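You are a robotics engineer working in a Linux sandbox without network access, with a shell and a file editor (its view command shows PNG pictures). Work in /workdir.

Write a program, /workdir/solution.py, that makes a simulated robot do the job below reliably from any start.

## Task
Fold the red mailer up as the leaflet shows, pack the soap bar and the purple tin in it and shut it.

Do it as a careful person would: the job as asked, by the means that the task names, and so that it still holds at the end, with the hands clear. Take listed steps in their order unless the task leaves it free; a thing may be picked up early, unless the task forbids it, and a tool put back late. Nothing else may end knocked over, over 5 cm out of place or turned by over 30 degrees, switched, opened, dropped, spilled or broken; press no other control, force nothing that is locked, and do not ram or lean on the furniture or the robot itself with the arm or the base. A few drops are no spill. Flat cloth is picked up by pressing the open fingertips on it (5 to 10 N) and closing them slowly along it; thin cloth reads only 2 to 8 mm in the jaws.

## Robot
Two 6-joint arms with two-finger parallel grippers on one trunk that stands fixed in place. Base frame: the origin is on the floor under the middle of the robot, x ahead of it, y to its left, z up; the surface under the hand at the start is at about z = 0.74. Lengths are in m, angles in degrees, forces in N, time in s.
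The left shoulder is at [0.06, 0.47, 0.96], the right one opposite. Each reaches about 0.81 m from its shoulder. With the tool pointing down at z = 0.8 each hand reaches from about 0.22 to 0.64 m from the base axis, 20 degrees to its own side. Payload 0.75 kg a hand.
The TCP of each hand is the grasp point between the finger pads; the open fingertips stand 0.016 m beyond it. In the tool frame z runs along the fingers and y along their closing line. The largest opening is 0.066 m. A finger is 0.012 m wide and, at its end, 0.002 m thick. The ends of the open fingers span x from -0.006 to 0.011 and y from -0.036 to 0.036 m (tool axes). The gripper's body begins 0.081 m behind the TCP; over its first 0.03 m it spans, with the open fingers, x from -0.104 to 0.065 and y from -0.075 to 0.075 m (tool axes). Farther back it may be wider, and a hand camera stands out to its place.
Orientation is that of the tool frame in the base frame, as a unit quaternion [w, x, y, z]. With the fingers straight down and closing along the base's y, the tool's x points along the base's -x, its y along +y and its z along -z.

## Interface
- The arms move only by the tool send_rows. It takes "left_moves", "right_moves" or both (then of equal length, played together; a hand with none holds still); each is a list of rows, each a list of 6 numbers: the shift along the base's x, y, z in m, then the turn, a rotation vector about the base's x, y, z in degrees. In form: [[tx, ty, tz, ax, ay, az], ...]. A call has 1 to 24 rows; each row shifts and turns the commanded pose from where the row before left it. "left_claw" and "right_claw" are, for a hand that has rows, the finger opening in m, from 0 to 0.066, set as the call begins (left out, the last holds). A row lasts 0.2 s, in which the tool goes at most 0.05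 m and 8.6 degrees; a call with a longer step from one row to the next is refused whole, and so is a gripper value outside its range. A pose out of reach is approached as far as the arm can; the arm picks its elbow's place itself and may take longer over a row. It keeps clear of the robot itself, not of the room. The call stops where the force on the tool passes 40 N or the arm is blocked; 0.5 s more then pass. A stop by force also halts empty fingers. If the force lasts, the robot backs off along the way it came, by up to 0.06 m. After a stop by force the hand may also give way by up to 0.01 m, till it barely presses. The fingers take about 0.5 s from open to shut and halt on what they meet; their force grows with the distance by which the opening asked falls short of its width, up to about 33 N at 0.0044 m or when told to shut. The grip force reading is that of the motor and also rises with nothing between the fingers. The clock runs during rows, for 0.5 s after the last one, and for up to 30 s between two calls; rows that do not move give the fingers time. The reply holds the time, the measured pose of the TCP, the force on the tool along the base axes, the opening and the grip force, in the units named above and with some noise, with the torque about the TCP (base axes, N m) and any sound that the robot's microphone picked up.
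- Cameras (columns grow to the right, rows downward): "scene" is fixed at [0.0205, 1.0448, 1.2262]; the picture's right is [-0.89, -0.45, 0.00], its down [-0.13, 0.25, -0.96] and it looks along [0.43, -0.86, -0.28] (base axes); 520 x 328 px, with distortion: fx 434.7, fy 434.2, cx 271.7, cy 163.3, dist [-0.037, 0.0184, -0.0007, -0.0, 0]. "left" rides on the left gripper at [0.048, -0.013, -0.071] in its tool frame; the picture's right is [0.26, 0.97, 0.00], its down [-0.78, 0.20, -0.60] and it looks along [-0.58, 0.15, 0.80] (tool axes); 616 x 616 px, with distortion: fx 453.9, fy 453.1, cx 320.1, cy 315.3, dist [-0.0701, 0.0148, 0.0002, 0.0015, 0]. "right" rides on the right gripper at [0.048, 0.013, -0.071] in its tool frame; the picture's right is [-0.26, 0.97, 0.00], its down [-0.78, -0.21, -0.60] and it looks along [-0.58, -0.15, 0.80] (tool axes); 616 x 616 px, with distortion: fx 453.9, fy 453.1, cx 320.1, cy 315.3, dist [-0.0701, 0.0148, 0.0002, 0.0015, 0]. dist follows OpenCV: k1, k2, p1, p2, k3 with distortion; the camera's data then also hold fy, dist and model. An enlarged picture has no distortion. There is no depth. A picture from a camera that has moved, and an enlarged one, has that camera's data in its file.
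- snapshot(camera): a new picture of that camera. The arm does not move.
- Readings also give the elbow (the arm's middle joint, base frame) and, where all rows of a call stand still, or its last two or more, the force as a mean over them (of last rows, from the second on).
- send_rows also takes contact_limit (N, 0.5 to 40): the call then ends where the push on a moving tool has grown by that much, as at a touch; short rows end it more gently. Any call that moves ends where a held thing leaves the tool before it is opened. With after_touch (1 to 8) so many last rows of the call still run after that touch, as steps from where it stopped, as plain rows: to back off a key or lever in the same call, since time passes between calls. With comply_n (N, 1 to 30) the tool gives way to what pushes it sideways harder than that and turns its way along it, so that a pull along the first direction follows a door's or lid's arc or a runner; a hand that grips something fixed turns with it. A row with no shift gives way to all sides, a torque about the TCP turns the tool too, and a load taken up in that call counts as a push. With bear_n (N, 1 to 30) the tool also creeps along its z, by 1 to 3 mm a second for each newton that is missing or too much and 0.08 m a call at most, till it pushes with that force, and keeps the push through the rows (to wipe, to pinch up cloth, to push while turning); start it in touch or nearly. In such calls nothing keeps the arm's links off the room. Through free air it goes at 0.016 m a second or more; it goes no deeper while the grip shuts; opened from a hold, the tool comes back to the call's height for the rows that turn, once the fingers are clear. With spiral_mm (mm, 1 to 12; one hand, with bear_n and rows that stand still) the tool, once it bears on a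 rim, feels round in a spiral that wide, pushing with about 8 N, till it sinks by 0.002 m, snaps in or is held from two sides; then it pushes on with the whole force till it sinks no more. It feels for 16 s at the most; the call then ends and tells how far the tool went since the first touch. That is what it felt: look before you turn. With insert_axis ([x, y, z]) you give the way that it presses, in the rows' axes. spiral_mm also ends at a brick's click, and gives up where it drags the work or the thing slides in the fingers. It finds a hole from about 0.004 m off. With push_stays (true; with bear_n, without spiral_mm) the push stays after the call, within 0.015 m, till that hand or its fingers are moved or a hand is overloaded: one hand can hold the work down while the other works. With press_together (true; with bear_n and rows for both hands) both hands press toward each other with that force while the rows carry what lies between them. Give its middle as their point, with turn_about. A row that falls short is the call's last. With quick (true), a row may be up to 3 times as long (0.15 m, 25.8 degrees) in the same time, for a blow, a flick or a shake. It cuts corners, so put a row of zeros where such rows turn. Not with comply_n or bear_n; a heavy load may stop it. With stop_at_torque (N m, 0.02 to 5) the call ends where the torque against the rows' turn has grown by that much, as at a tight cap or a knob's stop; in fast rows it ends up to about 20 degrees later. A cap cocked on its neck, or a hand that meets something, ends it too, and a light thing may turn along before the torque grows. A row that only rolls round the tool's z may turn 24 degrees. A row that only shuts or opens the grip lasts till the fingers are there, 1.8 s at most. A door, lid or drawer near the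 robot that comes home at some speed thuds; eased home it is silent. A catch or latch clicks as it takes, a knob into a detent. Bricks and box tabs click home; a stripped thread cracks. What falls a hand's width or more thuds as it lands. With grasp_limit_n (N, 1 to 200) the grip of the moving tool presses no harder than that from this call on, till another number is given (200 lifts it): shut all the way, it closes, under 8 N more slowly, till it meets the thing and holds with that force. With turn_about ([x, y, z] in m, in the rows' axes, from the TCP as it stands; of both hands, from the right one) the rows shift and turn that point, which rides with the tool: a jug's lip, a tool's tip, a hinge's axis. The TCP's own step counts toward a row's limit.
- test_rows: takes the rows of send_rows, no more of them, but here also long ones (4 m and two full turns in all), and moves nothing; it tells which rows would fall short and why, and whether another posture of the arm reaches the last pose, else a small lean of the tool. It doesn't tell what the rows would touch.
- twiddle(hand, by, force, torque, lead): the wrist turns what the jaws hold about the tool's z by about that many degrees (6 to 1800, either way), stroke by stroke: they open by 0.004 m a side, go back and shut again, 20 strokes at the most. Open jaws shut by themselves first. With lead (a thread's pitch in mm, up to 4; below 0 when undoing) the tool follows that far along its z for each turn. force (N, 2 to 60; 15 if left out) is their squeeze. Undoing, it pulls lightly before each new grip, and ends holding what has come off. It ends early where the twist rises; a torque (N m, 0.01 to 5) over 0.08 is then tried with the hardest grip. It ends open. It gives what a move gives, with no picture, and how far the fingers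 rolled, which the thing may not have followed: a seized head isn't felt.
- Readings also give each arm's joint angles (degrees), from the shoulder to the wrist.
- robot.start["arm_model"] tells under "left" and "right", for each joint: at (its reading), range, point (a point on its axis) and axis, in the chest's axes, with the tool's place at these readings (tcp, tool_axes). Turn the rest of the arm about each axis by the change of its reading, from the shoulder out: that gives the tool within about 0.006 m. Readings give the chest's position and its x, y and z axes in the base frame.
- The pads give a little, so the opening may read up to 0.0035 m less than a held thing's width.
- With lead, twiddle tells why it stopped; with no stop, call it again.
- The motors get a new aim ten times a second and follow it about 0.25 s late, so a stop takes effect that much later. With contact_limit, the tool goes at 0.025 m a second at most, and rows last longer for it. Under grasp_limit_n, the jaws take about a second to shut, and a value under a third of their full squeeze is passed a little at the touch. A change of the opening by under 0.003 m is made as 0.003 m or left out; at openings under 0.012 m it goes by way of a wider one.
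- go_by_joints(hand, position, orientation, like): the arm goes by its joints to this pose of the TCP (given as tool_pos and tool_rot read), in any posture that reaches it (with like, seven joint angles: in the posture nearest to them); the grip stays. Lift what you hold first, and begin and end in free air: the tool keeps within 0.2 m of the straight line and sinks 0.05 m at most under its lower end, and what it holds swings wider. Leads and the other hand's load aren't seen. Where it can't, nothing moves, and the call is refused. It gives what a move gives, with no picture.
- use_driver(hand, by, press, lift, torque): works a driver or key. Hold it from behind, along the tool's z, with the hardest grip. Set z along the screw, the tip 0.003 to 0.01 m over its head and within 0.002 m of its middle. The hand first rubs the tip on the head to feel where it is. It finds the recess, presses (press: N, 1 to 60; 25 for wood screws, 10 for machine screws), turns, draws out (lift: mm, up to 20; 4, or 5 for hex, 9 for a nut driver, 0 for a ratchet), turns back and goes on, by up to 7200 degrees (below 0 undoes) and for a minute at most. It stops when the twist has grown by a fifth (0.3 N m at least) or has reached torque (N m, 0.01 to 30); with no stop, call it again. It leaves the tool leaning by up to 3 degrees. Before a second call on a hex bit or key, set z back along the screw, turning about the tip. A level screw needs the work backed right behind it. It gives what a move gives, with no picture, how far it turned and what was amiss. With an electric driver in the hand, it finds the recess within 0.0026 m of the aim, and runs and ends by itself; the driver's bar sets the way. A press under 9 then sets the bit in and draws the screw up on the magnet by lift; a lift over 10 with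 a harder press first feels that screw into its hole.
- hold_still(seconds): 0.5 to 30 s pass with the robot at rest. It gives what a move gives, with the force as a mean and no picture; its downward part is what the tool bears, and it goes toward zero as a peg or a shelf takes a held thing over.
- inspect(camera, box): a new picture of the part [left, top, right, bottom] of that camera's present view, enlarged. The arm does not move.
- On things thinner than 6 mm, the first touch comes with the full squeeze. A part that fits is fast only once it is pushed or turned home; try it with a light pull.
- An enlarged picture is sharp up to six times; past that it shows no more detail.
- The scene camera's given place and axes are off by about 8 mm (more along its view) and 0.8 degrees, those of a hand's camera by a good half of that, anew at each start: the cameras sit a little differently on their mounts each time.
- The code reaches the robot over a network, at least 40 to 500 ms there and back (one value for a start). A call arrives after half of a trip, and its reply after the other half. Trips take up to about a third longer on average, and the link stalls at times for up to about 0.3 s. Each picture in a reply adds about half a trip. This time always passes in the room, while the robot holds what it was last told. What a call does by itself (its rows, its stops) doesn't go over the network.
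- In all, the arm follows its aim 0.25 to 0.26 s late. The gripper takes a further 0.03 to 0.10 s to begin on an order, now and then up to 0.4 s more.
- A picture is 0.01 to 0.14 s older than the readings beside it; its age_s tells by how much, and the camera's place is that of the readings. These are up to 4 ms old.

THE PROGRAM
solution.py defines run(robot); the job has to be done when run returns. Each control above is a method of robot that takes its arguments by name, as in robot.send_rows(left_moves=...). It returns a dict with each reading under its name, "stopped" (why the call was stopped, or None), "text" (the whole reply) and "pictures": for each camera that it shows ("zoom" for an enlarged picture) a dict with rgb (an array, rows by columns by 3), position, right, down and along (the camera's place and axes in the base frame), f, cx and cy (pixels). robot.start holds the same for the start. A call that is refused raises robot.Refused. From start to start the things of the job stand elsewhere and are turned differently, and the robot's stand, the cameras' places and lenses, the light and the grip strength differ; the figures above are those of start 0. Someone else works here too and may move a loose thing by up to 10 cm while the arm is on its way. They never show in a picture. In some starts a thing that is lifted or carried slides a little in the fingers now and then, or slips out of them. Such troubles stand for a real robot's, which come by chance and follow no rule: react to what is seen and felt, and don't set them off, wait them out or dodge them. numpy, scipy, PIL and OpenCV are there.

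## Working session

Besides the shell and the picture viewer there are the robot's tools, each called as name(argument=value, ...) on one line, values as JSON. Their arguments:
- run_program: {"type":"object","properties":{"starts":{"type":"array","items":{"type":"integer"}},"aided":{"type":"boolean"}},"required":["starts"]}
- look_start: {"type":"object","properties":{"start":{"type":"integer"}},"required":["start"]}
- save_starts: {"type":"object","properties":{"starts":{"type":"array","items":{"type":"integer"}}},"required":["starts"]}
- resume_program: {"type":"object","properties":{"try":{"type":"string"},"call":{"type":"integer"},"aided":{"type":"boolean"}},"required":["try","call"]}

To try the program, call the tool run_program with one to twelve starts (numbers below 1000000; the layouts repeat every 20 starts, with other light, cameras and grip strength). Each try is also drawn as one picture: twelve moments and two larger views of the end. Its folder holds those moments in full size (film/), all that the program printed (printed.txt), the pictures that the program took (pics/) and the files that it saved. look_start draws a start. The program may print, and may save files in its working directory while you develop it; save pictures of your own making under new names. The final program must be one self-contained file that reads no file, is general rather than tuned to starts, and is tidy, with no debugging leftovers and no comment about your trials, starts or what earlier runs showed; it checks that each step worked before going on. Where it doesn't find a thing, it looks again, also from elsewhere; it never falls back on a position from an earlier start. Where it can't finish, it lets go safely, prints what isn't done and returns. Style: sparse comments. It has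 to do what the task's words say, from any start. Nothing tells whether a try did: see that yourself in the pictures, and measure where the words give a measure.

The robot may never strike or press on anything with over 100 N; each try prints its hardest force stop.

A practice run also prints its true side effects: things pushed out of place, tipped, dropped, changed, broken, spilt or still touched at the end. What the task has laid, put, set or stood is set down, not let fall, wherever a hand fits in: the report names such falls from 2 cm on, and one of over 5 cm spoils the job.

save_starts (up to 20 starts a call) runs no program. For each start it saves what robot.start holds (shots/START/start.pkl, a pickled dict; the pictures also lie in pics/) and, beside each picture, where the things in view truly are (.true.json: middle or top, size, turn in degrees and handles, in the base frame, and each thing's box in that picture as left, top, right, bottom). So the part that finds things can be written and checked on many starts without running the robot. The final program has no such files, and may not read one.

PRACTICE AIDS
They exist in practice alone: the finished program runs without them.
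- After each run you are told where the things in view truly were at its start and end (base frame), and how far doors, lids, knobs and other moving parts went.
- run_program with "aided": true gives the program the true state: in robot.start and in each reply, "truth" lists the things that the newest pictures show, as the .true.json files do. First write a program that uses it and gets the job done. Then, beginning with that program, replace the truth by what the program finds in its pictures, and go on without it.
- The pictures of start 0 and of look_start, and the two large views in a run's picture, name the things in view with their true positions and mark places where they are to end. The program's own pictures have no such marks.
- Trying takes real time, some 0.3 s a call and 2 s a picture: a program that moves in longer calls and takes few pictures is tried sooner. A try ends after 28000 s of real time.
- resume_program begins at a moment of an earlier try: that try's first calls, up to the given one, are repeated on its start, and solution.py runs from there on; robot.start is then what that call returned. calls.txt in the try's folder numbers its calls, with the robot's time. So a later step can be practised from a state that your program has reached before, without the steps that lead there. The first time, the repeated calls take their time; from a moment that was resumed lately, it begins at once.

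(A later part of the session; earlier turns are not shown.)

```bash
cd /workdir; sed -n 295,582p dev/job.py
```

```text
            h.trim = np.zeros(3)
        self.arms.move({h: shifted(h.goal, UP * 0.012) for h in hands}, push={h: (0, 0, 0) for h in hands}, speed=0.05)
        self.travel({h: drawn_back(h.goal, 0.08) for h in hands})

    def let_go(self):
        hand, self.holder = self.holder, None
        if hand and self.held_at == 'wall':
            self.arms.move({}, grip={hand: 0.026}, rest=2)
            self.travel({hand: drawn_back(hand.goal, 0.06)})
        elif hand:
            self.lift_off(hand)

    def press(self, hand, way, force, within=1.5):
        """Trim the push until the force that the arm reads along `way` is right."""
        for _ in range(5):
            short = force + hand.force @ way
            if abs(short) < within:
                return
            self.arms.move({}, push={hand: hand.push + way * short * 0.5}, rest=2)

    def prise(self, hand, edge, R, stops, force, stay):
        """Take a flat flap up by friction on its cut edge; edge(a) gives the edge and the way it faces at angle a."""
        arms, holder = self.arms, self.other(hand)
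        point, out = edge(0)
        y = finger(R, out)
        start = at_tip(R, point + out * 0.006 - UP * BOARD / 2000, y)
        self.travel({hand: shifted(start, UP * 0.06)}, grip={hand: OPEN})
        self.go({hand: shifted(start, UP * 0.006)})
        note(self, 'over')
        self.bear(hand, start, -UP * 10, y)
        near(self, 'down', hand, y)
        level, held = hand.tip(y)[2], holder.push
        arms.move({hand: shifted(hand.goal, -out * 0.007 - UP * 0.001)}, speed=0.02, rest=1,
                  push={hand: -out * (force + 2) - UP * 8, holder: held + out * (force - 8)})
        near(self, 'in', hand, y)
        for first, last in zip((0,) + stops, stops):
            path = []
            for a in np.linspace(first, last, 4)[1:]:
                p, way = edge(a)
                path.append(at_tip(R, p - way * 0.002 + UP * (level - point[2]), y))
            lift = np.cross(way, np.cross(UP, out))
            arms.move({hand: path}, push={hand: -way * force + lift * 2}, speed=0.03)
            hand.catch_up(y, lift)
            near(self, 'at %d' % last, hand, y, last == stops[-1], **{k: v * last for k, v in self.expect.items()})
        arms.wait(stay)
        state(self)
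        hand.trim = np.zeros(3)
        arms.move({hand: shifted(hand.goal, way * 0.008)}, push={hand: (0, 0, 0), holder: held}, speed=0.05)
        note(self, 'off', **{k: v * last * .4 for k, v in self.expect.items()})

    def swing(self, hand, place, stops, y=0.0, push=None, speed=0.05):
        """Follow place(a) through the angles of `stops`."""
        for first, last in zip(stops, stops[1:]):
            path = [place(a) for a in np.linspace(first, last, int(abs(last - first) / 6) + 2)[1:]]
            self.arms.move({hand: path}, push={hand: push(last)} if push else None, speed=speed)
            hand.catch_up(y, unit(apply(path[-1], TIP + (0, y, 0)) - apply(path[-2], TIP + (0, y, 0))))
            near(self, 'at %d' % last, hand, y, last == stops[-1], **{k: v * last for k, v in self.expect.items()})

    def bottom_out(self, hand, goal, wall, y, facing):
        """Keep a wall pressed over at `goal`, where its ears already bear on the side flaps, while the crease creeps."""
        way, force = self.box.frame(wall, {wall: facing})[:3, 2], 6.0
        for _ in range(7):
            self.arms.move({hand: goal}, push={hand: way * force}, speed=0.03, rest=6)
            force = np.clip(force - np.clip(hand.miss(y) @ way * 1200, -3.5, 3.5), 0, 17)
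            near(self, 'hard %.0f' % force, hand, y)

    def enter(self, hand, start, opening, far):
        self.travel({hand: drawn_back(start, far)}, grip={hand: opening})
        self.go({hand: start})

    def ease_back(self, hand, path):
        hand.trim = np.zeros(3)
        self.arms.move({hand: path}, push={hand: (0, 0, 0)})

    def release(self, hand, far):
        self.arms.move({}, grip={hand: 0.025}, rest=2)
        self.travel({hand: drawn_back(hand.goal, far)})

    def withdraw(self, hand, way, far=0.05):
        hand.trim = np.zeros(3)
        self.arms.move({hand: shifted(hand.goal, way)}, push={hand: (0, 0, 0)}, speed=0.06)
        self.travel({hand: shifted(hand.goal, -hand.goal[:3, 2] * far)})

    def edge(self, panel, u, v, out):
        def place(a):
            T = self.box.frame(panel, {panel: a})
            return apply(T, np.array([u, v, BOARD / 2]) / 1000), T[:3, :3] @ (out[0], out[1], 0)
        return place

    def hold_for_front(self):
        self.hold(self.left, 28, 50, self.box.tool(-130, 39, 23), 23)

    def start_front(self):
        self.hold_for_front()
        self.expect = {'F': 1}
        self.prise(self.right, self.edge('front', -108.5, 26, (-1, 0)), self.box.tool(0, 7, 90), (6, 16, 28, 42), 14, 3)
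        self.withdraw(self.right, UP * 0.005, 0.03)
        self.box.angle['front'] = 25

    def fold_front(self):
        """Hook a finger under the front wall and fold it well past upright, so that it springs back to stand."""
        box, hand, now = self.box, self.right, self.box.angle['front']
        self.hold_for_front()
        keys = [(10, box.tool(35, 16, 92)), (70, box.tool(60, 12, 70)), (140, box.tool(70, 22, 65))]
        y = finger(keys[0][1], box.way(-1, 0, 0))

        def place(a):
            R, A = turned(keys, a), {'front': a}
            low = box.at(-108.5, -22, 0, 'front', A)
            low = low + R[:, 2] * min(0.014, low[2] - box.at(0, 0, 4)[2])
            return at_tip(R, low + (box.at(-96, -22, -1, 'front', A) - low) * np.interp(a, (65, 95), (0, 1)), y)

        def push(a):
            axes = box.frame('front', {'front': a})[:3, :3]
            return axes[:, 0] * np.interp(a, (50, 80), (4, 0)) + axes[:, 2] * (1 + a / 45)
        self.press(self.left, -UP, 24)
        if now > 70:
            self.peak['front'] += min((85.5 - now) / 0.6, 7)
        first = max(12, now - 22)
        start = shifted(place(first), box.way(-0.004, 0, 0))
        self.travel({hand: shifted(start, UP * 0.05)}, grip={hand: OPEN})
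        self.go({hand: start})
        near(self, 'down', hand, y)
        self.arms.move({hand: place(first)}, push={hand: push(0) * 0.7}, speed=0.03)
        near(self, 'under', hand, y)
        self.expect = {'F': 1}
        self.swing(hand, place, [first] + [a for a in (30, 50, 70, 95, 120, 135) if a > first + 5], y, push)
        self.bottom_out(hand, place(self.peak['front']), 'front', y, 155)
        self.withdraw(hand, UP * 0.03 + box.way(-0.02, 0, 0))
        note(self, 'off', True, F=85)
        self.let_go()
        box.angle.update({'front': 85, 'left front ear': -8, 'right front ear': -8})

    def start_wing(self):
        box = self.box
        self.hold(self.left, 160, 40, box.tool(-70, 36, 4))
        self.expect = {'rW': 1}
        self.prise(self.right, self.edge('right wing', 162, -122, (0, -1)), box.tool(90, 8, 0), (7, 20, 35, 52), 9, 3)
        self.withdraw(self.right, UP * 0.005)
        self.let_go()
        box.angle['right wing'] = 28

    def on_wing(self, hand, angles, skew, u=163, v=98):
        """Pose with the fingers astride the lid wing, pointing at its crease."""
        wing = hand.side + ' wing'
        R = self.box.frame(wing, angles)[:3, :3] @ rot(UP, -hand.sign * skew) @ aim((0, -hand.sign, 0), (-1, 0, 0))
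        return at_tip(R, self.box.at(u, hand.sign * v, BOARD / 2, wing, angles))

    def lift_back(self):
        """Raise the back wall and the lid by the right wing."""
        box, hand = self.box, self.right
        self.hold(self.left, -14, 8, box.tool(-53, 19, 177))

        def place(a):
            return self.on_wing(hand, {'back': a, 'right wing': np.interp(a, (15, 60, 97), (38, 24, 18))}, 14, 170)
        R = self.on_wing(hand, {'back': 0, 'right wing': 35}, 14)[:3, :3]
        y = finger(R, -UP)
        start = at_tip(R, box.at(170, -130, 6), y)
        self.travel({hand: shifted(start, UP * 0.05)}, grip={hand: OPEN})
        self.go({hand: start})
        note(self, 'beside', True)
        self.arms.move({hand: at_tip(R, box.at(170, -101, 6), y)}, speed=0.04)
        near(self, 'under', hand, y, True, rW=30)
        for opening in (0.044, 0.022):
            self.arms.move({hand: blend(hand.goal, place(8), 0.4)}, grip={hand: opening}, speed=0.04)
        self.arms.move({hand: place(8)}, grip={hand: 0}, speed=0.04, rest=3)
        near(self, 'pinched', hand, 0, True, B=8, rW=38)
        self.expect = {'B': 1}
        self.swing(hand, place, (8, 25, 50, 75, 97), 0, lambda a: box.frame('back', {'back': a})[:3, 2] * a / 40)
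        self.arms.wait(6)
        state(self)
        hand.trim = np.zeros(3)
        self.arms.move({hand: [place(80), place(57)]}, push={hand: (0, 0, 0)}, speed=0.1)
        note(self, 'back', B=57, rW=26)
        self.arms.move({}, grip={hand: 0.025}, rest=2)
        self.travel({hand: drawn_back(hand.goal, 0.05)})
        note(self, 'off', True)
        self.let_go()
        box.angle['back'] = 51

    def hold_left_flap(self, force=16):
        self.hold(self.left, -17, 127, self.box.tool(-85, 38, 120), force)

    def fold_back(self):
        box, hand, now = self.box, self.right, self.box.angle['back']
        self.hold_left_flap(20)
        keys = [(50, box.tool(111, 67, 98)), (110, box.tool(140, 50, 138))]

        def place(a):
            u, v = np.interp(a, (130, 142), (126, 108)), np.interp(a, (50, 95), (-68, -62))
            return at_tip(turned(keys, a), box.at(u, v, -4, 'lid', {'back': a}))
        if now > 70:
            self.peak['back'] += min((86.5 - now) / 0.6, 7)
        self.enter(hand, place(now - 8), 0, 0.08)
        note(self, 'beside', True)
        self.expect = {'B': 1}
        self.swing(hand, place, [now - 8] + [a for a in (75, 100, 118, 130, 136, 142) if a > now], 0, lambda a: box.frame('back', {'back': a})[:3, 2] * a / 45)
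        self.bottom_out(hand, place(self.peak['back']), 'back', 0, 170)
        self.ease_back(hand, [place(a) for a in (130, 115, 100, 85, 72)])
        note(self, 'back', B=85)
        self.withdraw(hand, box.way(0, -0.01, 0), 0.07)
        note(self, 'off', True)
        self.let_go()
        box.angle.update({'back': 86, 'left back ear': -8, 'right back ear': -8})

    def fold_ear(self, hand, wall):
        box, s, end = self.box, hand.sign, 1 if wall == 'back' else -1
        ear = '%s %s ear' % (hand.side, wall)
        now = min(box.angle[ear], 60)
        self.hold(self.other(hand), 0, -s * 118, box.tool(s * 90, 30, 0))
        tools = ((-105, 47, -100), (-79, 59, -57)) if end > 0 else ((-92, 43, -20), (-99, 51, 20))
        keys = [(a, box.tool(s * toward, tilt, s * look)) for a, (toward, tilt, look) in zip((0, 148), tools)]

        def place(a):
            # Bearing low and rising keeps the wall from leaning in, which would jam the ear on the floor.
            height = np.interp(a, (now - 10, max(60, now + 20), 120), (8, 19, 23))
            return at_tip(turned(keys, a), box.at(end * (54 + height), s * 123, -4, ear, {ear: a, wall: np.interp(a, (0, 70), (78, 68))}))
        away = -box.frame(ear, {ear: now})[:3, 2]
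        self.enter(hand, shifted(place(now - 10), away * (0.016, 0.016, 0) + UP * 0.002), 0, 0.07)
        note(self, 'beside')
        self.expect = {SHORT[ear]: 1}
        stops = [now - 10] + [a for a in (20, 45, 70, 95, 120, 140, 152) if a > now + 5]
        self.arms.move({hand: place(now - 10)}, speed=0.05)
        self.swing(hand, place, stops, 0, lambda a: box.frame(ear, {ear: a})[:3, 2] * a / 90)
        self.arms.wait(8)
        state(self)
        self.ease_back(hand, [place(a) for a in (135, 120, 105, 90, 75)])
        self.withdraw(hand, box.way(0, s * 0.01, 0), 0.09)
        note(self, 'off', True, **{SHORT[ear]: 88})
        box.angle.update({ear: 90, wall: 72})

    def stand_front(self):
        """Folding the ears lets the walls sag; push the front one up again."""
        box, hand = self.box, self.right
        self.hold_left_flap()

        def place(a):
            return at_tip(box.tool(62, 18, 72), box.at(-101, -30, -3, 'front', {'front': a}))
        self.enter(hand, place(box.angle['front'] - 14), 0, 0.08)
        note(self, 'beside')
        self.expect = {'F': 1}
        self.swing(hand, place, (box.angle['front'] - 14, 85, 95), 0, lambda a: box.frame('front', {'front': a})[:3, 2] * a / 30)
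        self.arms.wait(2)
        self.ease_back(hand, [place(84), place(70)])
        note(self, 'back', F=85)
        self.withdraw(hand, box.way(0, -0.01, 0), 0.08)
        box.angle['front'] = 85

    def stand_back(self):
        """Stand the back wall up again by the right wing, and bend that straight."""
        box, hand = self.box, self.right
        self.hold_left_flap()

        def place(a, wing):
            return self.on_wing(hand, {'back': a, 'right wing': wing}, 18, 168)
        self.enter(hand, place(box.angle['back'], box.angle['right wing'] - 6), OPEN, 0.06)
        note(self, 'astride', True)
        self.arms.move({}, grip={hand: 0}, rest=3)
        self.arms.move({hand: [place(88, 10), place(92, -10), place(94, -24)]}, speed=0.05)
        near(self, 'bent', hand, 0, True, B=94, rW=-24)
        self.arms.wait(5)
        self.arms.move({hand: place(87, 0)}, speed=0.05)
        near(self, 'eased', hand, 0, False, B=86, rW=0)
        self.release(hand, 0.05)
        note(self, 'off', True)
        self.let_go()
        box.angle.update({'back': 86, 'right wing': 0})

    def jaws(self, s, lower, upper, u=-1):
        """Pose and opening that put the two fingertips at these (v, w) beside the side wall `s`."""
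        box = self.box
        a, b = box.at(u, s * lower[0], lower[1]), box.at(u, s * upper[0], upper[1])
        tilt = np.degrees(np.arctan2(upper[1] - lower[1], lower[0] - upper[0]))
        R = box.tool(-s * 90, tilt, 0)
        pitch = np.interp(tilt, (0, 12, 34), (22, 17, 0)) * np.sign(np.cross(R[:, 1], R[:, 2]) @ box.way(1, 0, 0))
        return at_tip(rot(R[:, 1], pitch) @ R, (a + b) / 2), np.linalg.norm(a - b)

    def hold_floor(self, hand):
        self.hold(hand, -9, hand.sign * 22, self.box.tool(-hand.sign * 45, 16, hand.sign * 89))

    def start_side(self, hand):
        s, inner = hand.sign, hand.side + ' inner'
        self.hold_floor(self.other(hand))
        self.expect = {SHORT[inner]: 1}
        self.prise(hand, self.edge(inner, -10, s * 202.5, (0, s)), self.box.tool(-s * 90, 7, 0), (7, 20, 40, 62), 9, 2)
        self.withdraw(hand, UP * 0.005 + self.box.way(0, s * 0.015, 0), 0.03)
        self.box.angle[inner] = 30
```

```bash
cd /workdir; cat dev/x1.py dev/dbg.py dev/mk.sh dev/lk.sh dev/lg.sh dev/res.sh dev/rec.py
```

```text
def run(robot):
    global JOB, LOUD
    LOUD = 1
    JOB = job = Job(robot); L, R = job.arms.hands
    def begin():
        if DRY:
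            job.box.place = flat_pose(*WHERE, .74); job.table = pickle.load(open('/tmp/table%s.pkl' % os.environ.get('TB', '0'), 'rb'))[1]; job.table.work = job.box.place
            job.shots = lambda *a: []; job.in_place = lambda *a: True; job.holds = lambda h: True
            job.table.items = {'soap bar': flat_pose(.62, .2, 0, .74), 'purple tin': flat_pose(.64, -.25, 30, .74)}
            globals()['find_item'] = lambda shots, name, within: job.table.items[name]
            for k in ('checked', 'judge', 'track'): globals()[k] = lambda *a: None
            job.park(); job.arms.trace = []
        else: job.survey()
    def todo():
        yield begin
        for step in job.plan(): yield lambda: job.do(*step)
    stages(job, todo())
    note(job, "end", True)
WHERE = eval(os.environ.get('WHERE', '(.365, 0, -7)'))


import pickle, os
np.set_printoptions(suppress=True, linewidth=200, precision=1)
LOGF = open('log.txt', 'w')
def log(*a):
    print('%d:' % REC.n, *a, file=LOGF, flush=True)
TRUE = {'front wall': 'front', 'back wall': 'back', 'lid': 'lid', 'tuck flap': 'tuck'}
SHORT = {'front': 'F', 'back': 'B', 'lid': 'lid', 'tuck': 'tuck'}
for s_, c_ in (('left ', 'l'), ('right ', 'r')):
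    for a_, b_, d_ in (('front ear', 'front ear', 'Fe'), ('back ear', 'back ear', 'Be'), ('outer wall', 'outer', 'O'), ('wall top', 'top', 'T'), ('inner wall', 'inner', 'I'), ('lid wing', 'wing', 'W')):
        TRUE[s_ + a_] = s_ + b_; SHORT[s_ + b_] = c_ + d_
def truth(reply):
    T = {t['name']: t for t in reply['truth']}
    ang = {TRUE[n[11:]]: t['now'] for n, t in T.items() if n[11:] in TRUE}
    if 'red mailer' not in T: return None, ang, None, T
    m = T['red mailer']
    P, Q = [(0, 0)], [m['centre'][:2]]
    for n, p in (('front wall', (-54, 0)), ('back wall', (54, 0)), ('left outer wall', (0, 88.3)), ('right outer wall', (0, -88.3))):
        if 'red mailer ' + n in T: P.append(p); Q.append(T['red mailer ' + n]['pivot'][:2])
    P, Q = np.array(P) / 1000, np.array(Q); p, q = P - P.mean(0), Q - Q.mean(0)
    yaw = m['yaw'] + 90
    if len(P) > 3: yaw = yaw + np.clip(wrap(np.degrees(np.arctan2((p[:, 0] * q[:, 1] - p[:, 1] * q[:, 0]).sum(), (p * q).sum())) - yaw), -.45, .45)
    c = Q.mean(0) - rot((0, 0, 1), yaw)[:2, :2] @ P.mean(0)
    return flat_pose(c[0], c[1], yaw, 0.74), ang, m, T
def sv(a, n=1):
    return '(' + ' '.join('%.*f' % (n, x) for x in a) + ')'
def show(job, tag, hands=None, more=''):
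    s = str(tag); arms = job.arms; B = job.box.place
    for h in hands or [h for h in arms.hands if h.tip()[2] < 0.9]:
        p = apply(inv(B), h.tip()); g = apply(inv(B), apply(h.goal, TIP))
        s += ' | %s %s e%s F%s w%.1f' % (h.side[0], sv(p * 1000, 0), sv((p - g) * 1000, 0), sv(h.force, 0), h.width * 1000)
    r = arms.reply
    extra = [l for l in r['text'].split('\n') if not any(l.startswith(k) for k in ('time', 'left_', 'right_', 'chest', 'left joints', 'right joints', 'stops so far'))]
    log(s, more, extra or '', r['stopped'] or '')
def true_now(job):
    """true place (in the program's frame) and angles; stale ones are marked"""
    if not REC.fresh: return None, ''
    B, A, m, T = truth(dict(truth=REC.fresh)); old = truth(dict(truth=list(REC.things.values())))[1]
    hide = getattr(job, 'said', {}); job.said = dict(hide, **old)
    s = ' '.join('%s=%.0f' % (v, A[k]) for k, v in SHORT.items() if k in A and abs(A[k] - hide.get(k, 0)) > .9)
    job.said.update({k: hide.get(k, 0) for k in A if abs(A[k] - hide.get(k, 0)) <= .9})
    if B is not None and hasattr(job, 'G'):
        d = inv(job.box.place) @ job.G @ B
        s = 'box %s %.1f ' % (sv(d[:2, 3] * 1000, 0), yaw_of(d)) + ('tilt %d ' % m['tilt'] if m['tilt'] > 1 else '') + s
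    return B, s
def state(job, *a, **k):
    log('   ', true_now(job)[1])
def zoom(job, p=(0, 0, 50), r=0.17):
    p = job.box.at(*p)
    v = View(job.robot.start['pictures']['scene'])
    c = v.project(np.array(p)); d = r * v.K[0, 0] / np.linalg.norm(v.T[:3, 3] - p)
    box = [max(0, c[0] - d), max(0, c[1] - d * .7), min(519, c[0] + d), min(327, c[1] + d * .7)]
    return job.robot.inspect(camera='scene', box=[int(x) for x in box])
DRY = False
LOUD = 1
def note(job, tag, pic=False, **expect):
    """dev: log the state; in a dry run, check clearances with the expected angles"""
    if DRY: return job.arms.check(tag, expect, pic)
    show(job, tag, None, true_now(job)[1])
    if pic and LOUD > 1: zoom(job)
def near(job, tag, hand, y=0.0, pic=False, **expect):
    if DRY: return job.arms.check(tag, expect, pic)
    B = job.box.place; p = apply(inv(B), hand.tip(y)); g = apply(inv(B), apply(hand.goal, TIP + (0, y, 0)))
    r = job.arms.reply
    extra = [l for l in r['text'].split('\n') if not any(l.startswith(k) for k in ('time', 'left_', 'right_', 'chest', 'left joints', 'right joints', 'stops so far'))]
    log(tag, hand.side[0], sv(p * 1000), 'e' + sv((p - g) * 1000, 0), 'F' + sv(B[:3, :3].T @ hand.force, 0), 'w%.0f' % (hand.width * 1000), true_now(job)[1], extra or '', r['stopped'] or '')
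    if pic and LOUD > 1: zoom(job)

def stages(job, todo):
    """dev: run the stages, saving a checkpoint after each; on a resume go on from the checkpoint"""
    first = 0
    if not DRY and REC.saved:
        first, hands, box, more = REC.saved
        for h, d in zip(job.arms.hands, hands): h.__dict__.update(d)
        job.box.__dict__.update(box); job.__dict__.update(more); job.table = Table.__new__(Table); job.table.__dict__.update(more['table']); job.arms.reply = dict(text='', stopped=None); REC.things.update(more['things']); job.holder = job.holder and getattr(job, job.holder)
    for i, f in enumerate(todo):
        if i < first: continue
        f()
        if not DRY:
            more = {k: v for k, v in job.__dict__.items() if k not in ('robot', 'arms', 'left', 'right', 'box')}; more['table'] = job.table.__dict__; more['things'] = REC.things; more['holder'] = job.holder and job.holder.side
            pickle.dump((i + 1, [{k: v for k, v in h.__dict__.items() if k != 'chain'} for h in job.arms.hands], job.box.__dict__, more), open('ck%d.pkl' % REC.n, 'wb'))
            log('==== ck', i, getattr(job, 'stage', ''), 't=%d' % job.arms.reply.get('time', 0))

KEPT = open('shots.pkl', 'wb')
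def keep(job, shots):
    """dev: store the shots with what the program believed and the truth"""
    n = REC.n
    pickle.dump(dict(n=n, stage=getattr(job, 'stage', ''), place=job.box.place, angle=dict(job.box.angle), truth=list(REC.things.values()), G=getattr(job, 'G', None), loose=getattr(job, 'loose', {}),
        shots=[dict(side=s.hand.side, call=n - len(shots) + 1 + i, T=s.T, open=np.packbits(s.open > 0), tint=getattr(s.hand, 'tint', None)) for i, s in enumerate(shots)]), KEPT); KEPT.flush()
def checked(job, name, seen):
    t = REC.things.get(name); t = t and job.G @ flat_pose(t['centre'][0], t['centre'][1], t['yaw'], t['centre'][2] - .009); was = job.table.items[name]
    f = lambda P: 'none' if P is None else '%s %.0f' % (sv(P[:3, 3], 3), yaw_of(P) % 180)
    log('item', name, 'was', f(was), 'seen', f(seen), 'true', f(t))
def judge(job, share, tag='LOOK'):
    s, A = '', {}
    if REC.fresh:
        B = truth(dict(truth=REC.fresh))[0]; A = truth(dict(truth=list(REC.things.values())))[1]
        if not hasattr(job, 'G'): job.G = job.box.place @ inv(B); log('gauge', sv((job.box.place - B)[:2, 3] * 1000), yaw_of(job.G))
        if B is not None: d = inv(job.box.place) @ job.G @ B; s = 'err %s %.1f' % (sv(d[:2, 3] * 1000, 0), yaw_of(d))
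    a = job.box.angle; loose = getattr(job, 'loose', {}) if tag == 'LOOK' else {}
    log(tag, '%.2f' % share, sv(job.box.place[:2, 3], 3), '%.1f' % yaw_of(job.box.place), s, ' '.join('%s=%.0f' % (v, a[k]) + ('/%.0f' % A[k] if k in A and abs(A[k] - a[k]) > 1.5 else '') for k, v in SHORT.items() if k in loose or tag == 'LOOK' and k in A and abs(A[k] - a[k]) > 4))
#!/bin/bash
cd /workdir; cat dev/base.py dev/cam.py dev/hand.py dev/box.py dev/shape.py dev/eyes.py dev/table.py dev/dbg.py "$@" dev/rec.py > solution.py; python3 -m py_compile solution.py
#!/bin/bash
# lk.sh RUNDIR: only looks, checkpoints and oddities
grep -E 'LOOK|====|MOVED|item |aside|slide|Error|Trouble|click|good views|STEP|stopped|force' /workdir/runs/$1/log.txt | sed -E 's/ \?[A-Za-z,]*$//; s/==== checkpoint after stage/ck/' | cut -c1-${W:-170}
#!/bin/bash
# lg.sh FROM TO: compact log of the last run between call numbers
cd /workdir; R=${3:-$(ls -d runs/* | tail -1)}; awk -F: -v a=${1:-0} -v b=${2:-99999} '$1>=a && $1<=b' $R/log.txt | grep -v ': go' | sed 's/ ?.*//; s/ goal / g/; s/^\([0-9]*\):       box ([^)]*)/\1: box/; s/ tilt 0//; s/ box (-\?0 -\?0) -\?0\.[0-4]//; s/  */ /g' | cut -c1-${W:-190}; grep -A22 Traceback $R/printed.txt | tail -2
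#!/bin/bash
# res.sh RUN CALL: build and set the resume point
cd /workdir; echo "$(basename runs/$1_*) $2" > dev/resume.txt; dev/mk.sh dev/job.py dev/x1.py; cat dev/resume.txt


class Recorder:
    def __init__(self, robot):
        import shutil
        self.robot, self.Refused, self.n, self.upto = robot, robot.Refused, 0, 0
        self.start, self.saved, self.things, self.fresh = robot.start, None, {}, []
        if 'arm_model' not in robot.start or robot.start['time'] > 0.5:
            folder, upto = open('/workdir/dev/resume.txt').read().split()
            self.upto = int(upto); self.tape = open('/workdir/runs/%s/tape.pkl' % folder, 'rb')
            self.start = pickle.load(self.tape)
            path = '/workdir/runs/%s/ck%s.pkl' % (folder, upto)
            if os.path.exists(path): self.saved = pickle.load(open(path, 'rb')); self.n = self.upto
        self.out = open('tape.pkl', 'wb'); pickle.dump(self.start, self.out)
    def see(self, r):
        self.fresh = r.get('truth', []); self.things.update({t['name']: t for t in self.fresh})
    def __getattr__(self, name):
        def call(**k):
            if name == 'test_rows': return self.robot.test_rows(**k)
            self.n += 1
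            if self.n <= self.upto:
                was, r = pickle.load(self.tape)
                assert was == name, (self.n, was, name)
                if self.n == self.upto: log('---- resumed at', self.n)
            else:
                r = dict(getattr(self.robot, name)(**k))
            pickle.dump((name, r), self.out); self.out.flush(); self.see(r)
            return r
        return call
_run = run
def run(robot):
    global REC
    REC = Recorder(robot)
    try: _run(REC)
    except Exception:
        import traceback; log(traceback.format_exc()[-1500:])
```

```bash
cd /workdir; cat dev/hand.py dev/box.py
```

```text
PLAY = np.radians([0.16, 0.5, 0.45, 0.2, 0.25, 0.18])
STIFFNESS = np.array([170.0, 270.0, 450.0, 70.0, 280.0, 50.0])
TIP = np.array([0.0025, 0.0, 0.016])
OPEN = 0.066
# The gripper's rail, bracket, camera and wrist, as spans in mm along the tool's axes.
BODY = [((-37, 33), (-75, 75), (-100, -72)), ((-110, -30), (-22, 22), (-137, -90)),
        ((33, 65), (-28, 28), (-95, -68)), ((-33, 33), (-33, 33), (-240, -100))]


def lattice(spans, step):
    return np.stack(np.meshgrid(*[np.linspace(a, b, int((b - a) / step) + 2) for a, b in spans]), -1).reshape(-1, 3) / 1000


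def finger_hulls(opening, margin):
    for s in (1, -1):
        yield np.array([(x + np.sign(x) * margin, s * (opening * 500 + y + m), z)
                        for xs, ys, z in (((-4, 9), (0, 2.5), 16.5 + margin), ((-19, 23), (4, 23), -30), ((-25, 28), (6, 27), -60))
                        for x in xs for y, m in zip(ys, (-margin, margin))]) / 1000


def blend(A, B, t):
    return pose(from_rotvec(rotvec(B[:3, :3] @ A[:3, :3].T) * t) @ A[:3, :3], A[:3, 3] + (B[:3, 3] - A[:3, 3]) * t)


def gap(A, B):
    return np.r_[B[:3, 3] - A[:3, 3], rotvec(B[:3, :3] @ A[:3, :3].T)]


def shifted(T, d):
    return pose(T[:3, :3], T[:3, 3] + d)


def at_tip(R, p, y=0.0):
    """Pose of the TCP that puts the fingertip lying `y` along the closing line at `p`."""
    return pose(R, np.asarray(p, float) - R @ (TIP + (0, y, 0)))


class Hand:
    """One arm: its calibration, and the command that makes its soft joints reach a wanted pose."""

    def __init__(self, start, side):
        self.side = side
        self.sign = 1 if side == 'left' else -1
        self.chain = Chain(start, side)
        self.offset, self.mount = np.zeros(6), np.eye(4)
        # What the joints fall short by: a fixed shift, joint biases, droop under the arm's weight, and play.
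        self.sag = np.r_[np.zeros(12), np.radians([0, 2.3, 0.3, 2, 1.5, 0]), np.ones(6)]
        self.sag_cov = np.diag(np.r_[np.zeros(6), np.radians([0.3] * 6 + [0, 0.7, 0.7, 1.5, 1.5, 0]), [0.3] * 6] ** 2)
        self.opening = start[side + '_width']
        self.take(start)
        self.resume()

    def take(self, reply):
        s = self.side
        self.read = read_pose(reply, s)
        self.q = self.chain.solve(self.read, np.array(reply[s + '_joint angles'])[self.chain.keep])[0]
        self.force = np.array(reply.get(s + '_mean force', reply[s + '_contact_force']))
        self.width = reply[s + '_width']

    def pose(self):
        return self.chain.frames(self.q + self.offset)[0]

    def tip(self, y=0.0):
        return apply(self.pose(), TIP + (0, y, 0))

    def miss(self, y=0.0):
        return self.tip(y) - apply(self.goal, TIP + (0, y, 0))

    def posture(self, T):
        """Joint angles for a pose, with the wrist unflipped and clear of its stops."""
        wrist = T[:3, 3] - 0.205 * T[:3, 2] - self.chain.point[0]
        tries = [self.chain.solve(T, [-np.degrees(np.arctan2(wrist[1], wrist[0])), 30, 70, 0, 70, roll]) for roll in (0, -120, 120)]
        return min(tries, key=lambda t: t[1] * 1000 + abs(t[0][3]) / 90 + abs(t[0][5]) / 400)[0]

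    def ease(self, T):
        """Degrees that the arm keeps from its stops, from full stretch and from a straight wrist."""
        if np.linalg.norm(T[:3, 3] - 0.205 * T[:3, 2] - self.chain.point[0]) > 0.62:
            return -90.0
        q, (low, high) = self.posture(T), self.chain.range.T
        if np.abs(gap(self.chain.frames(q)[0], T)).max() > 0.001:
            return -90.0
        return min((q - low).min(), (high - q).min(), q[2] - low[2] - 15, abs(q[4]) - 10)

    def parts(self):
        return [apply(self.pose(), part) for part in list(finger_hulls(self.width, 4)) + [lattice(spans, 999) for spans in BODY]]

    def route(self, poses):
        """Straight lines for the fingertip, with the wrist turning the way that its stops allow."""
        path, A, p = [], self.goal, self.q_goal + self.offset
        for B in poses:
            q = self.posture(B)
            n = int(np.abs(q - p).max() / 15) + 1
            for t in np.arange(1, n) / n:
                path.append(at_tip(self.chain.frames(p + (q - p) * t)[0][:3, :3], apply(A, TIP) * (1 - t) + apply(B, TIP) * t))
            path.append(B)
            A, p = B, q
        return path

    def loaded(self):
        return np.linalg.norm(self.force) > 10

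    def catch_up(self, y=0.0, way=None, gain=0.8):
        """Lead the command by what the fingertip lags, in all directions or along `way`."""
        lag = -self.miss(y)
        self.trim = self.trim + gain * (lag if way is None else way * (lag @ way))
        self.trim /= max(1.0, np.linalg.norm(self.trim) / 0.02)

    def sag_map(self, T, J):
        shift = np.eye(6)
        shift[3:, 3:] = T[:3, :3]
        play = PLAY + np.radians([0, 1.45, 0, 0, 0, 0]) * np.abs(J[2])
        return np.hstack([shift, J, -J * J[2], -J * play * self.sense])

    def learn(self):
        T, J = self.chain.jacobian(self.q)
        M = self.sag_map(T, J)
        self.sag_cov[6:12, 6:12] += np.eye(6) * np.radians(0.07) ** 2
        S = M @ self.sag_cov @ M.T + J @ J.T * np.radians(0.2) ** 2 + np.eye(6) * 1e-8
        G = self.sag_cov @ M.T @ np.linalg.inv(S)
        self.sag += G @ (gap(self.command, T) - M @ self.sag)
        self.sag_cov -= G @ M @ self.sag_cov

    def led(self, T, lead):
        return pose(from_rotvec(lead[3:]) @ T[:3, :3], T[:3, 3] + lead[:3])

    def resume(self):
        """At the start and after a stopped call the command is not known, only where the hand is."""
        self.goal, self.q_goal, self.q_led = self.pose(), self.q.copy(), self.q.copy()
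        self.sense, self.push, self.trim = np.zeros(6), np.zeros(3), np.zeros(3)
        T, J = self.chain.jacobian(self.q)
        self.command = self.led(T, -self.sag_map(T, J) @ self.sag)
        self.sag_cov[:6, :6] += np.diag(np.r_[[0.005] * 3, np.radians([1.5] * 3)] ** 2)

    def row(self, goal, push):
        q, miss = self.chain.solve(goal, self.q_goal + self.offset)
        if miss > 0.003:
            raise Trouble('the %s hand cannot reach %s' % (self.side, np.round(goal[:3, 3], 3)))
        q -= self.offset
        T, J = self.chain.jacobian(q)
        strain = J.T @ np.r_[push, np.cross(T[:3, :3] @ TIP, push)] / STIFFNESS
        q_led = q + np.degrees(strain)
        self.sense = np.clip(self.sense + (q_led - self.q_led) / 0.15, -1, 1)
        self.goal, self.q_goal, self.q_led, self.push = goal, q, q_led, push
        step = gap(self.command, self.led(shifted(T, self.trim), J @ strain - self.sag_map(T, J) @ self.sag))
        step /= max(1.0, np.linalg.norm(step[:3]) / 0.049, np.degrees(np.linalg.norm(step[3:])) / 8.5)
        self.command = self.led(self.command, step)
        return [float(x) for x in np.r_[step[:3], np.degrees(step[3:])]]


class Trouble(Exception):
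    pass


class Stopped(Trouble):
    pass


class Arms:
    def __init__(self, robot):
        self.robot = robot
        self.left, self.right = (Hand(robot.start, s) for s in SIDES)
        self.hands = (self.left, self.right)
        self.clicks = 0

    def move(self, paths, speed=0.15, grip=None, push=None, rest=0, free=False, **extra):
        """Play lists of poses, one list for each hand; the push goes over to `push` on the way."""
        grip, push = grip or {}, push or {}
        for h in paths if free else ():
            h.trim = np.zeros(3)
        paths = {h: [h.goal] + (p if isinstance(p, list) else [p]) for h, p in paths.items()}
        for h in list(grip) + list(push):
            paths.setdefault(h, [h.goal, h.goal])
        marks = {}
        for h, p in paths.items():
            d = [gap(a, b) for a, b in zip(p, p[1:])]
            marks[h] = np.cumsum([0] + [max(np.linalg.norm(x[:3]) / (0.2 * speed), np.degrees(np.linalg.norm(x[3:])) / 6, 1e-6) for x in d])
        n = int(np.ceil(max([m[-1] for m in marks.values()] + [np.linalg.norm(push[h] - h.push) / 3 for h in push] + [1])))
        plan = {}
        for h, p in paths.items():
            first, last = h.push, np.array(push.get(h, h.push), float)
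            plan[h] = []
            for t in list(np.arange(1, n + 1) / n) + [1.0] * rest:
                s = np.interp(t * marks[h][-1], marks[h], np.arange(len(p)))
                i = min(int(s), len(p) - 2)
                plan[h].append((blend(p[i], p[i + 1], s - i), first + (last - first) * t))
        for h, w in grip.items():
            h.opening = w
        self.play(plan, dict({h.side + '_claw': float(w) for h, w in grip.items()}, **extra))
        if free:
            for h in paths:
                if not h.loaded():
                    h.learn()

    def play(self, plan, extra):
        """Send (pose, push) steps. Springy card in the jaws can end a call early; then go on from there."""
        for _ in range(40):
            rows = {h.side + '_moves': [h.row(*step) for step in steps[:24]] for h, steps in plan.items()}
            self.take(self.robot.send_rows(**rows, **extra))
            why = self.reply['stopped'] or next((key for key in self.reply if 'out of reach' in key), None)
            done, extra = 24, {}
            if why:
                kept = {h: (h.goal, h.push, h.trim) for h in self.hands}
                for h in self.hands:
                    h.resume()
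                if 'left the tool' not in why:
                    raise Stopped(why)
                done = int(re.search(r'row (\d+)', why).group(1)) - 1
                length = max(len(steps) for steps in plan.values())
                for h, (goal, push, h.trim) in kept.items():
                    plan.setdefault(h, [(goal, push)] * length)
                    extra[h.side + '_claw'] = float(h.opening)
            plan = {h: steps[done:] for h, steps in plan.items() if steps[done:]}
            if not plan:
                return
        raise Stopped('the move is stopped again and again')

    def wait(self, seconds):
        self.take(self.robot.hold_still(seconds=seconds))

    def take(self, reply):
        self.reply = reply
        self.clicks += 'click' in reply['text']
        for h in self.hands:
            h.take(reply)

    def settle(self, hands, within=0.0012, tries=3):
        for _ in range(tries):
            off = [h for h in hands if np.linalg.norm(h.miss()) > within and not h.loaded()]
            if not off:
                return
            for h in off:
                h.q_led = h.q.copy()
            self.move({h: h.goal for h in off}, rest=1, free=True)


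# Mailer, in mm on the flat blank: u toward the lid, v to the left, origin in the middle of the floor.
BOARD = 3.0
HINGES = {'front': ('floor', (-54, 0), (0, 1, 0)), 'back': ('floor', (54, 0), (0, -1, 0)),
          'lid': ('back', (109, 0), (0, -1, 0)), 'tuck': ('lid', (213.5, 0), (0, -1, 0))}
for _side, _s in (('left ', 1), ('right ', -1)):
    for _name, _parent, _v in (('front ear', 'front', 84.8), ('back ear', 'back', 84.8), ('outer', 'floor', 88.3),
                               ('top', _side + 'outer', 143.4), ('inner', _side + 'top', 150), ('wing', 'lid', 76.9)):
        HINGES[_side + _name] = (_parent, (0, _s * _v), (_s, 0, 0))


def hinge_turn(name, deg):
    _, (u, v), axis = HINGES[name]
    return about(np.array([u, v, BOARD / 2]) / 1000, axis, deg)


class Mailer:
    def __init__(self, place):
        self.place = place
        self.angle = dict.fromkeys(HINGES, 0.0)

    def frame(self, panel='floor', angles=None):
        if panel == 'floor':
            return self.place
        return self.frame(HINGES[panel][0], angles) @ hinge_turn(panel, (angles or {}).get(panel, self.angle[panel]))

    def frames(self):
        return np.array([self.frame(panel) for panel in PANELS])

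    def crease(self, name):
        T, (_, (u, v), axis) = self.frame(name), HINGES[name]
        return apply(T, np.array([u, v, BOARD / 2]) / 1000), T[:3, :3] @ axis

    def at(self, u, v, w, panel='floor', angles=None):
        return apply(self.frame(panel, angles), np.array([u, v, w]) / 1000)

    def way(self, u, v, w):
        return self.place[:3, :3] @ np.array([u, v, w], float)

    def tool(self, toward, tilt, look):
        return self.place[:3, :3] @ aim(leaning(toward, tilt), heading(look))
```

```bash
cd /workdir; ls /tmp/table*.pkl | head -3; (timeout 550 python3 dev/dry.py dev/job.py dev/x1.py 10 2>&1 | grep -E 'MISS|lim|Error|Traceback|Trouble' | cut -c1-170 | head -30)
```

```text
/tmp/table0.pkl
/tmp/table18.pkl
/tmp/table2.pkl
```

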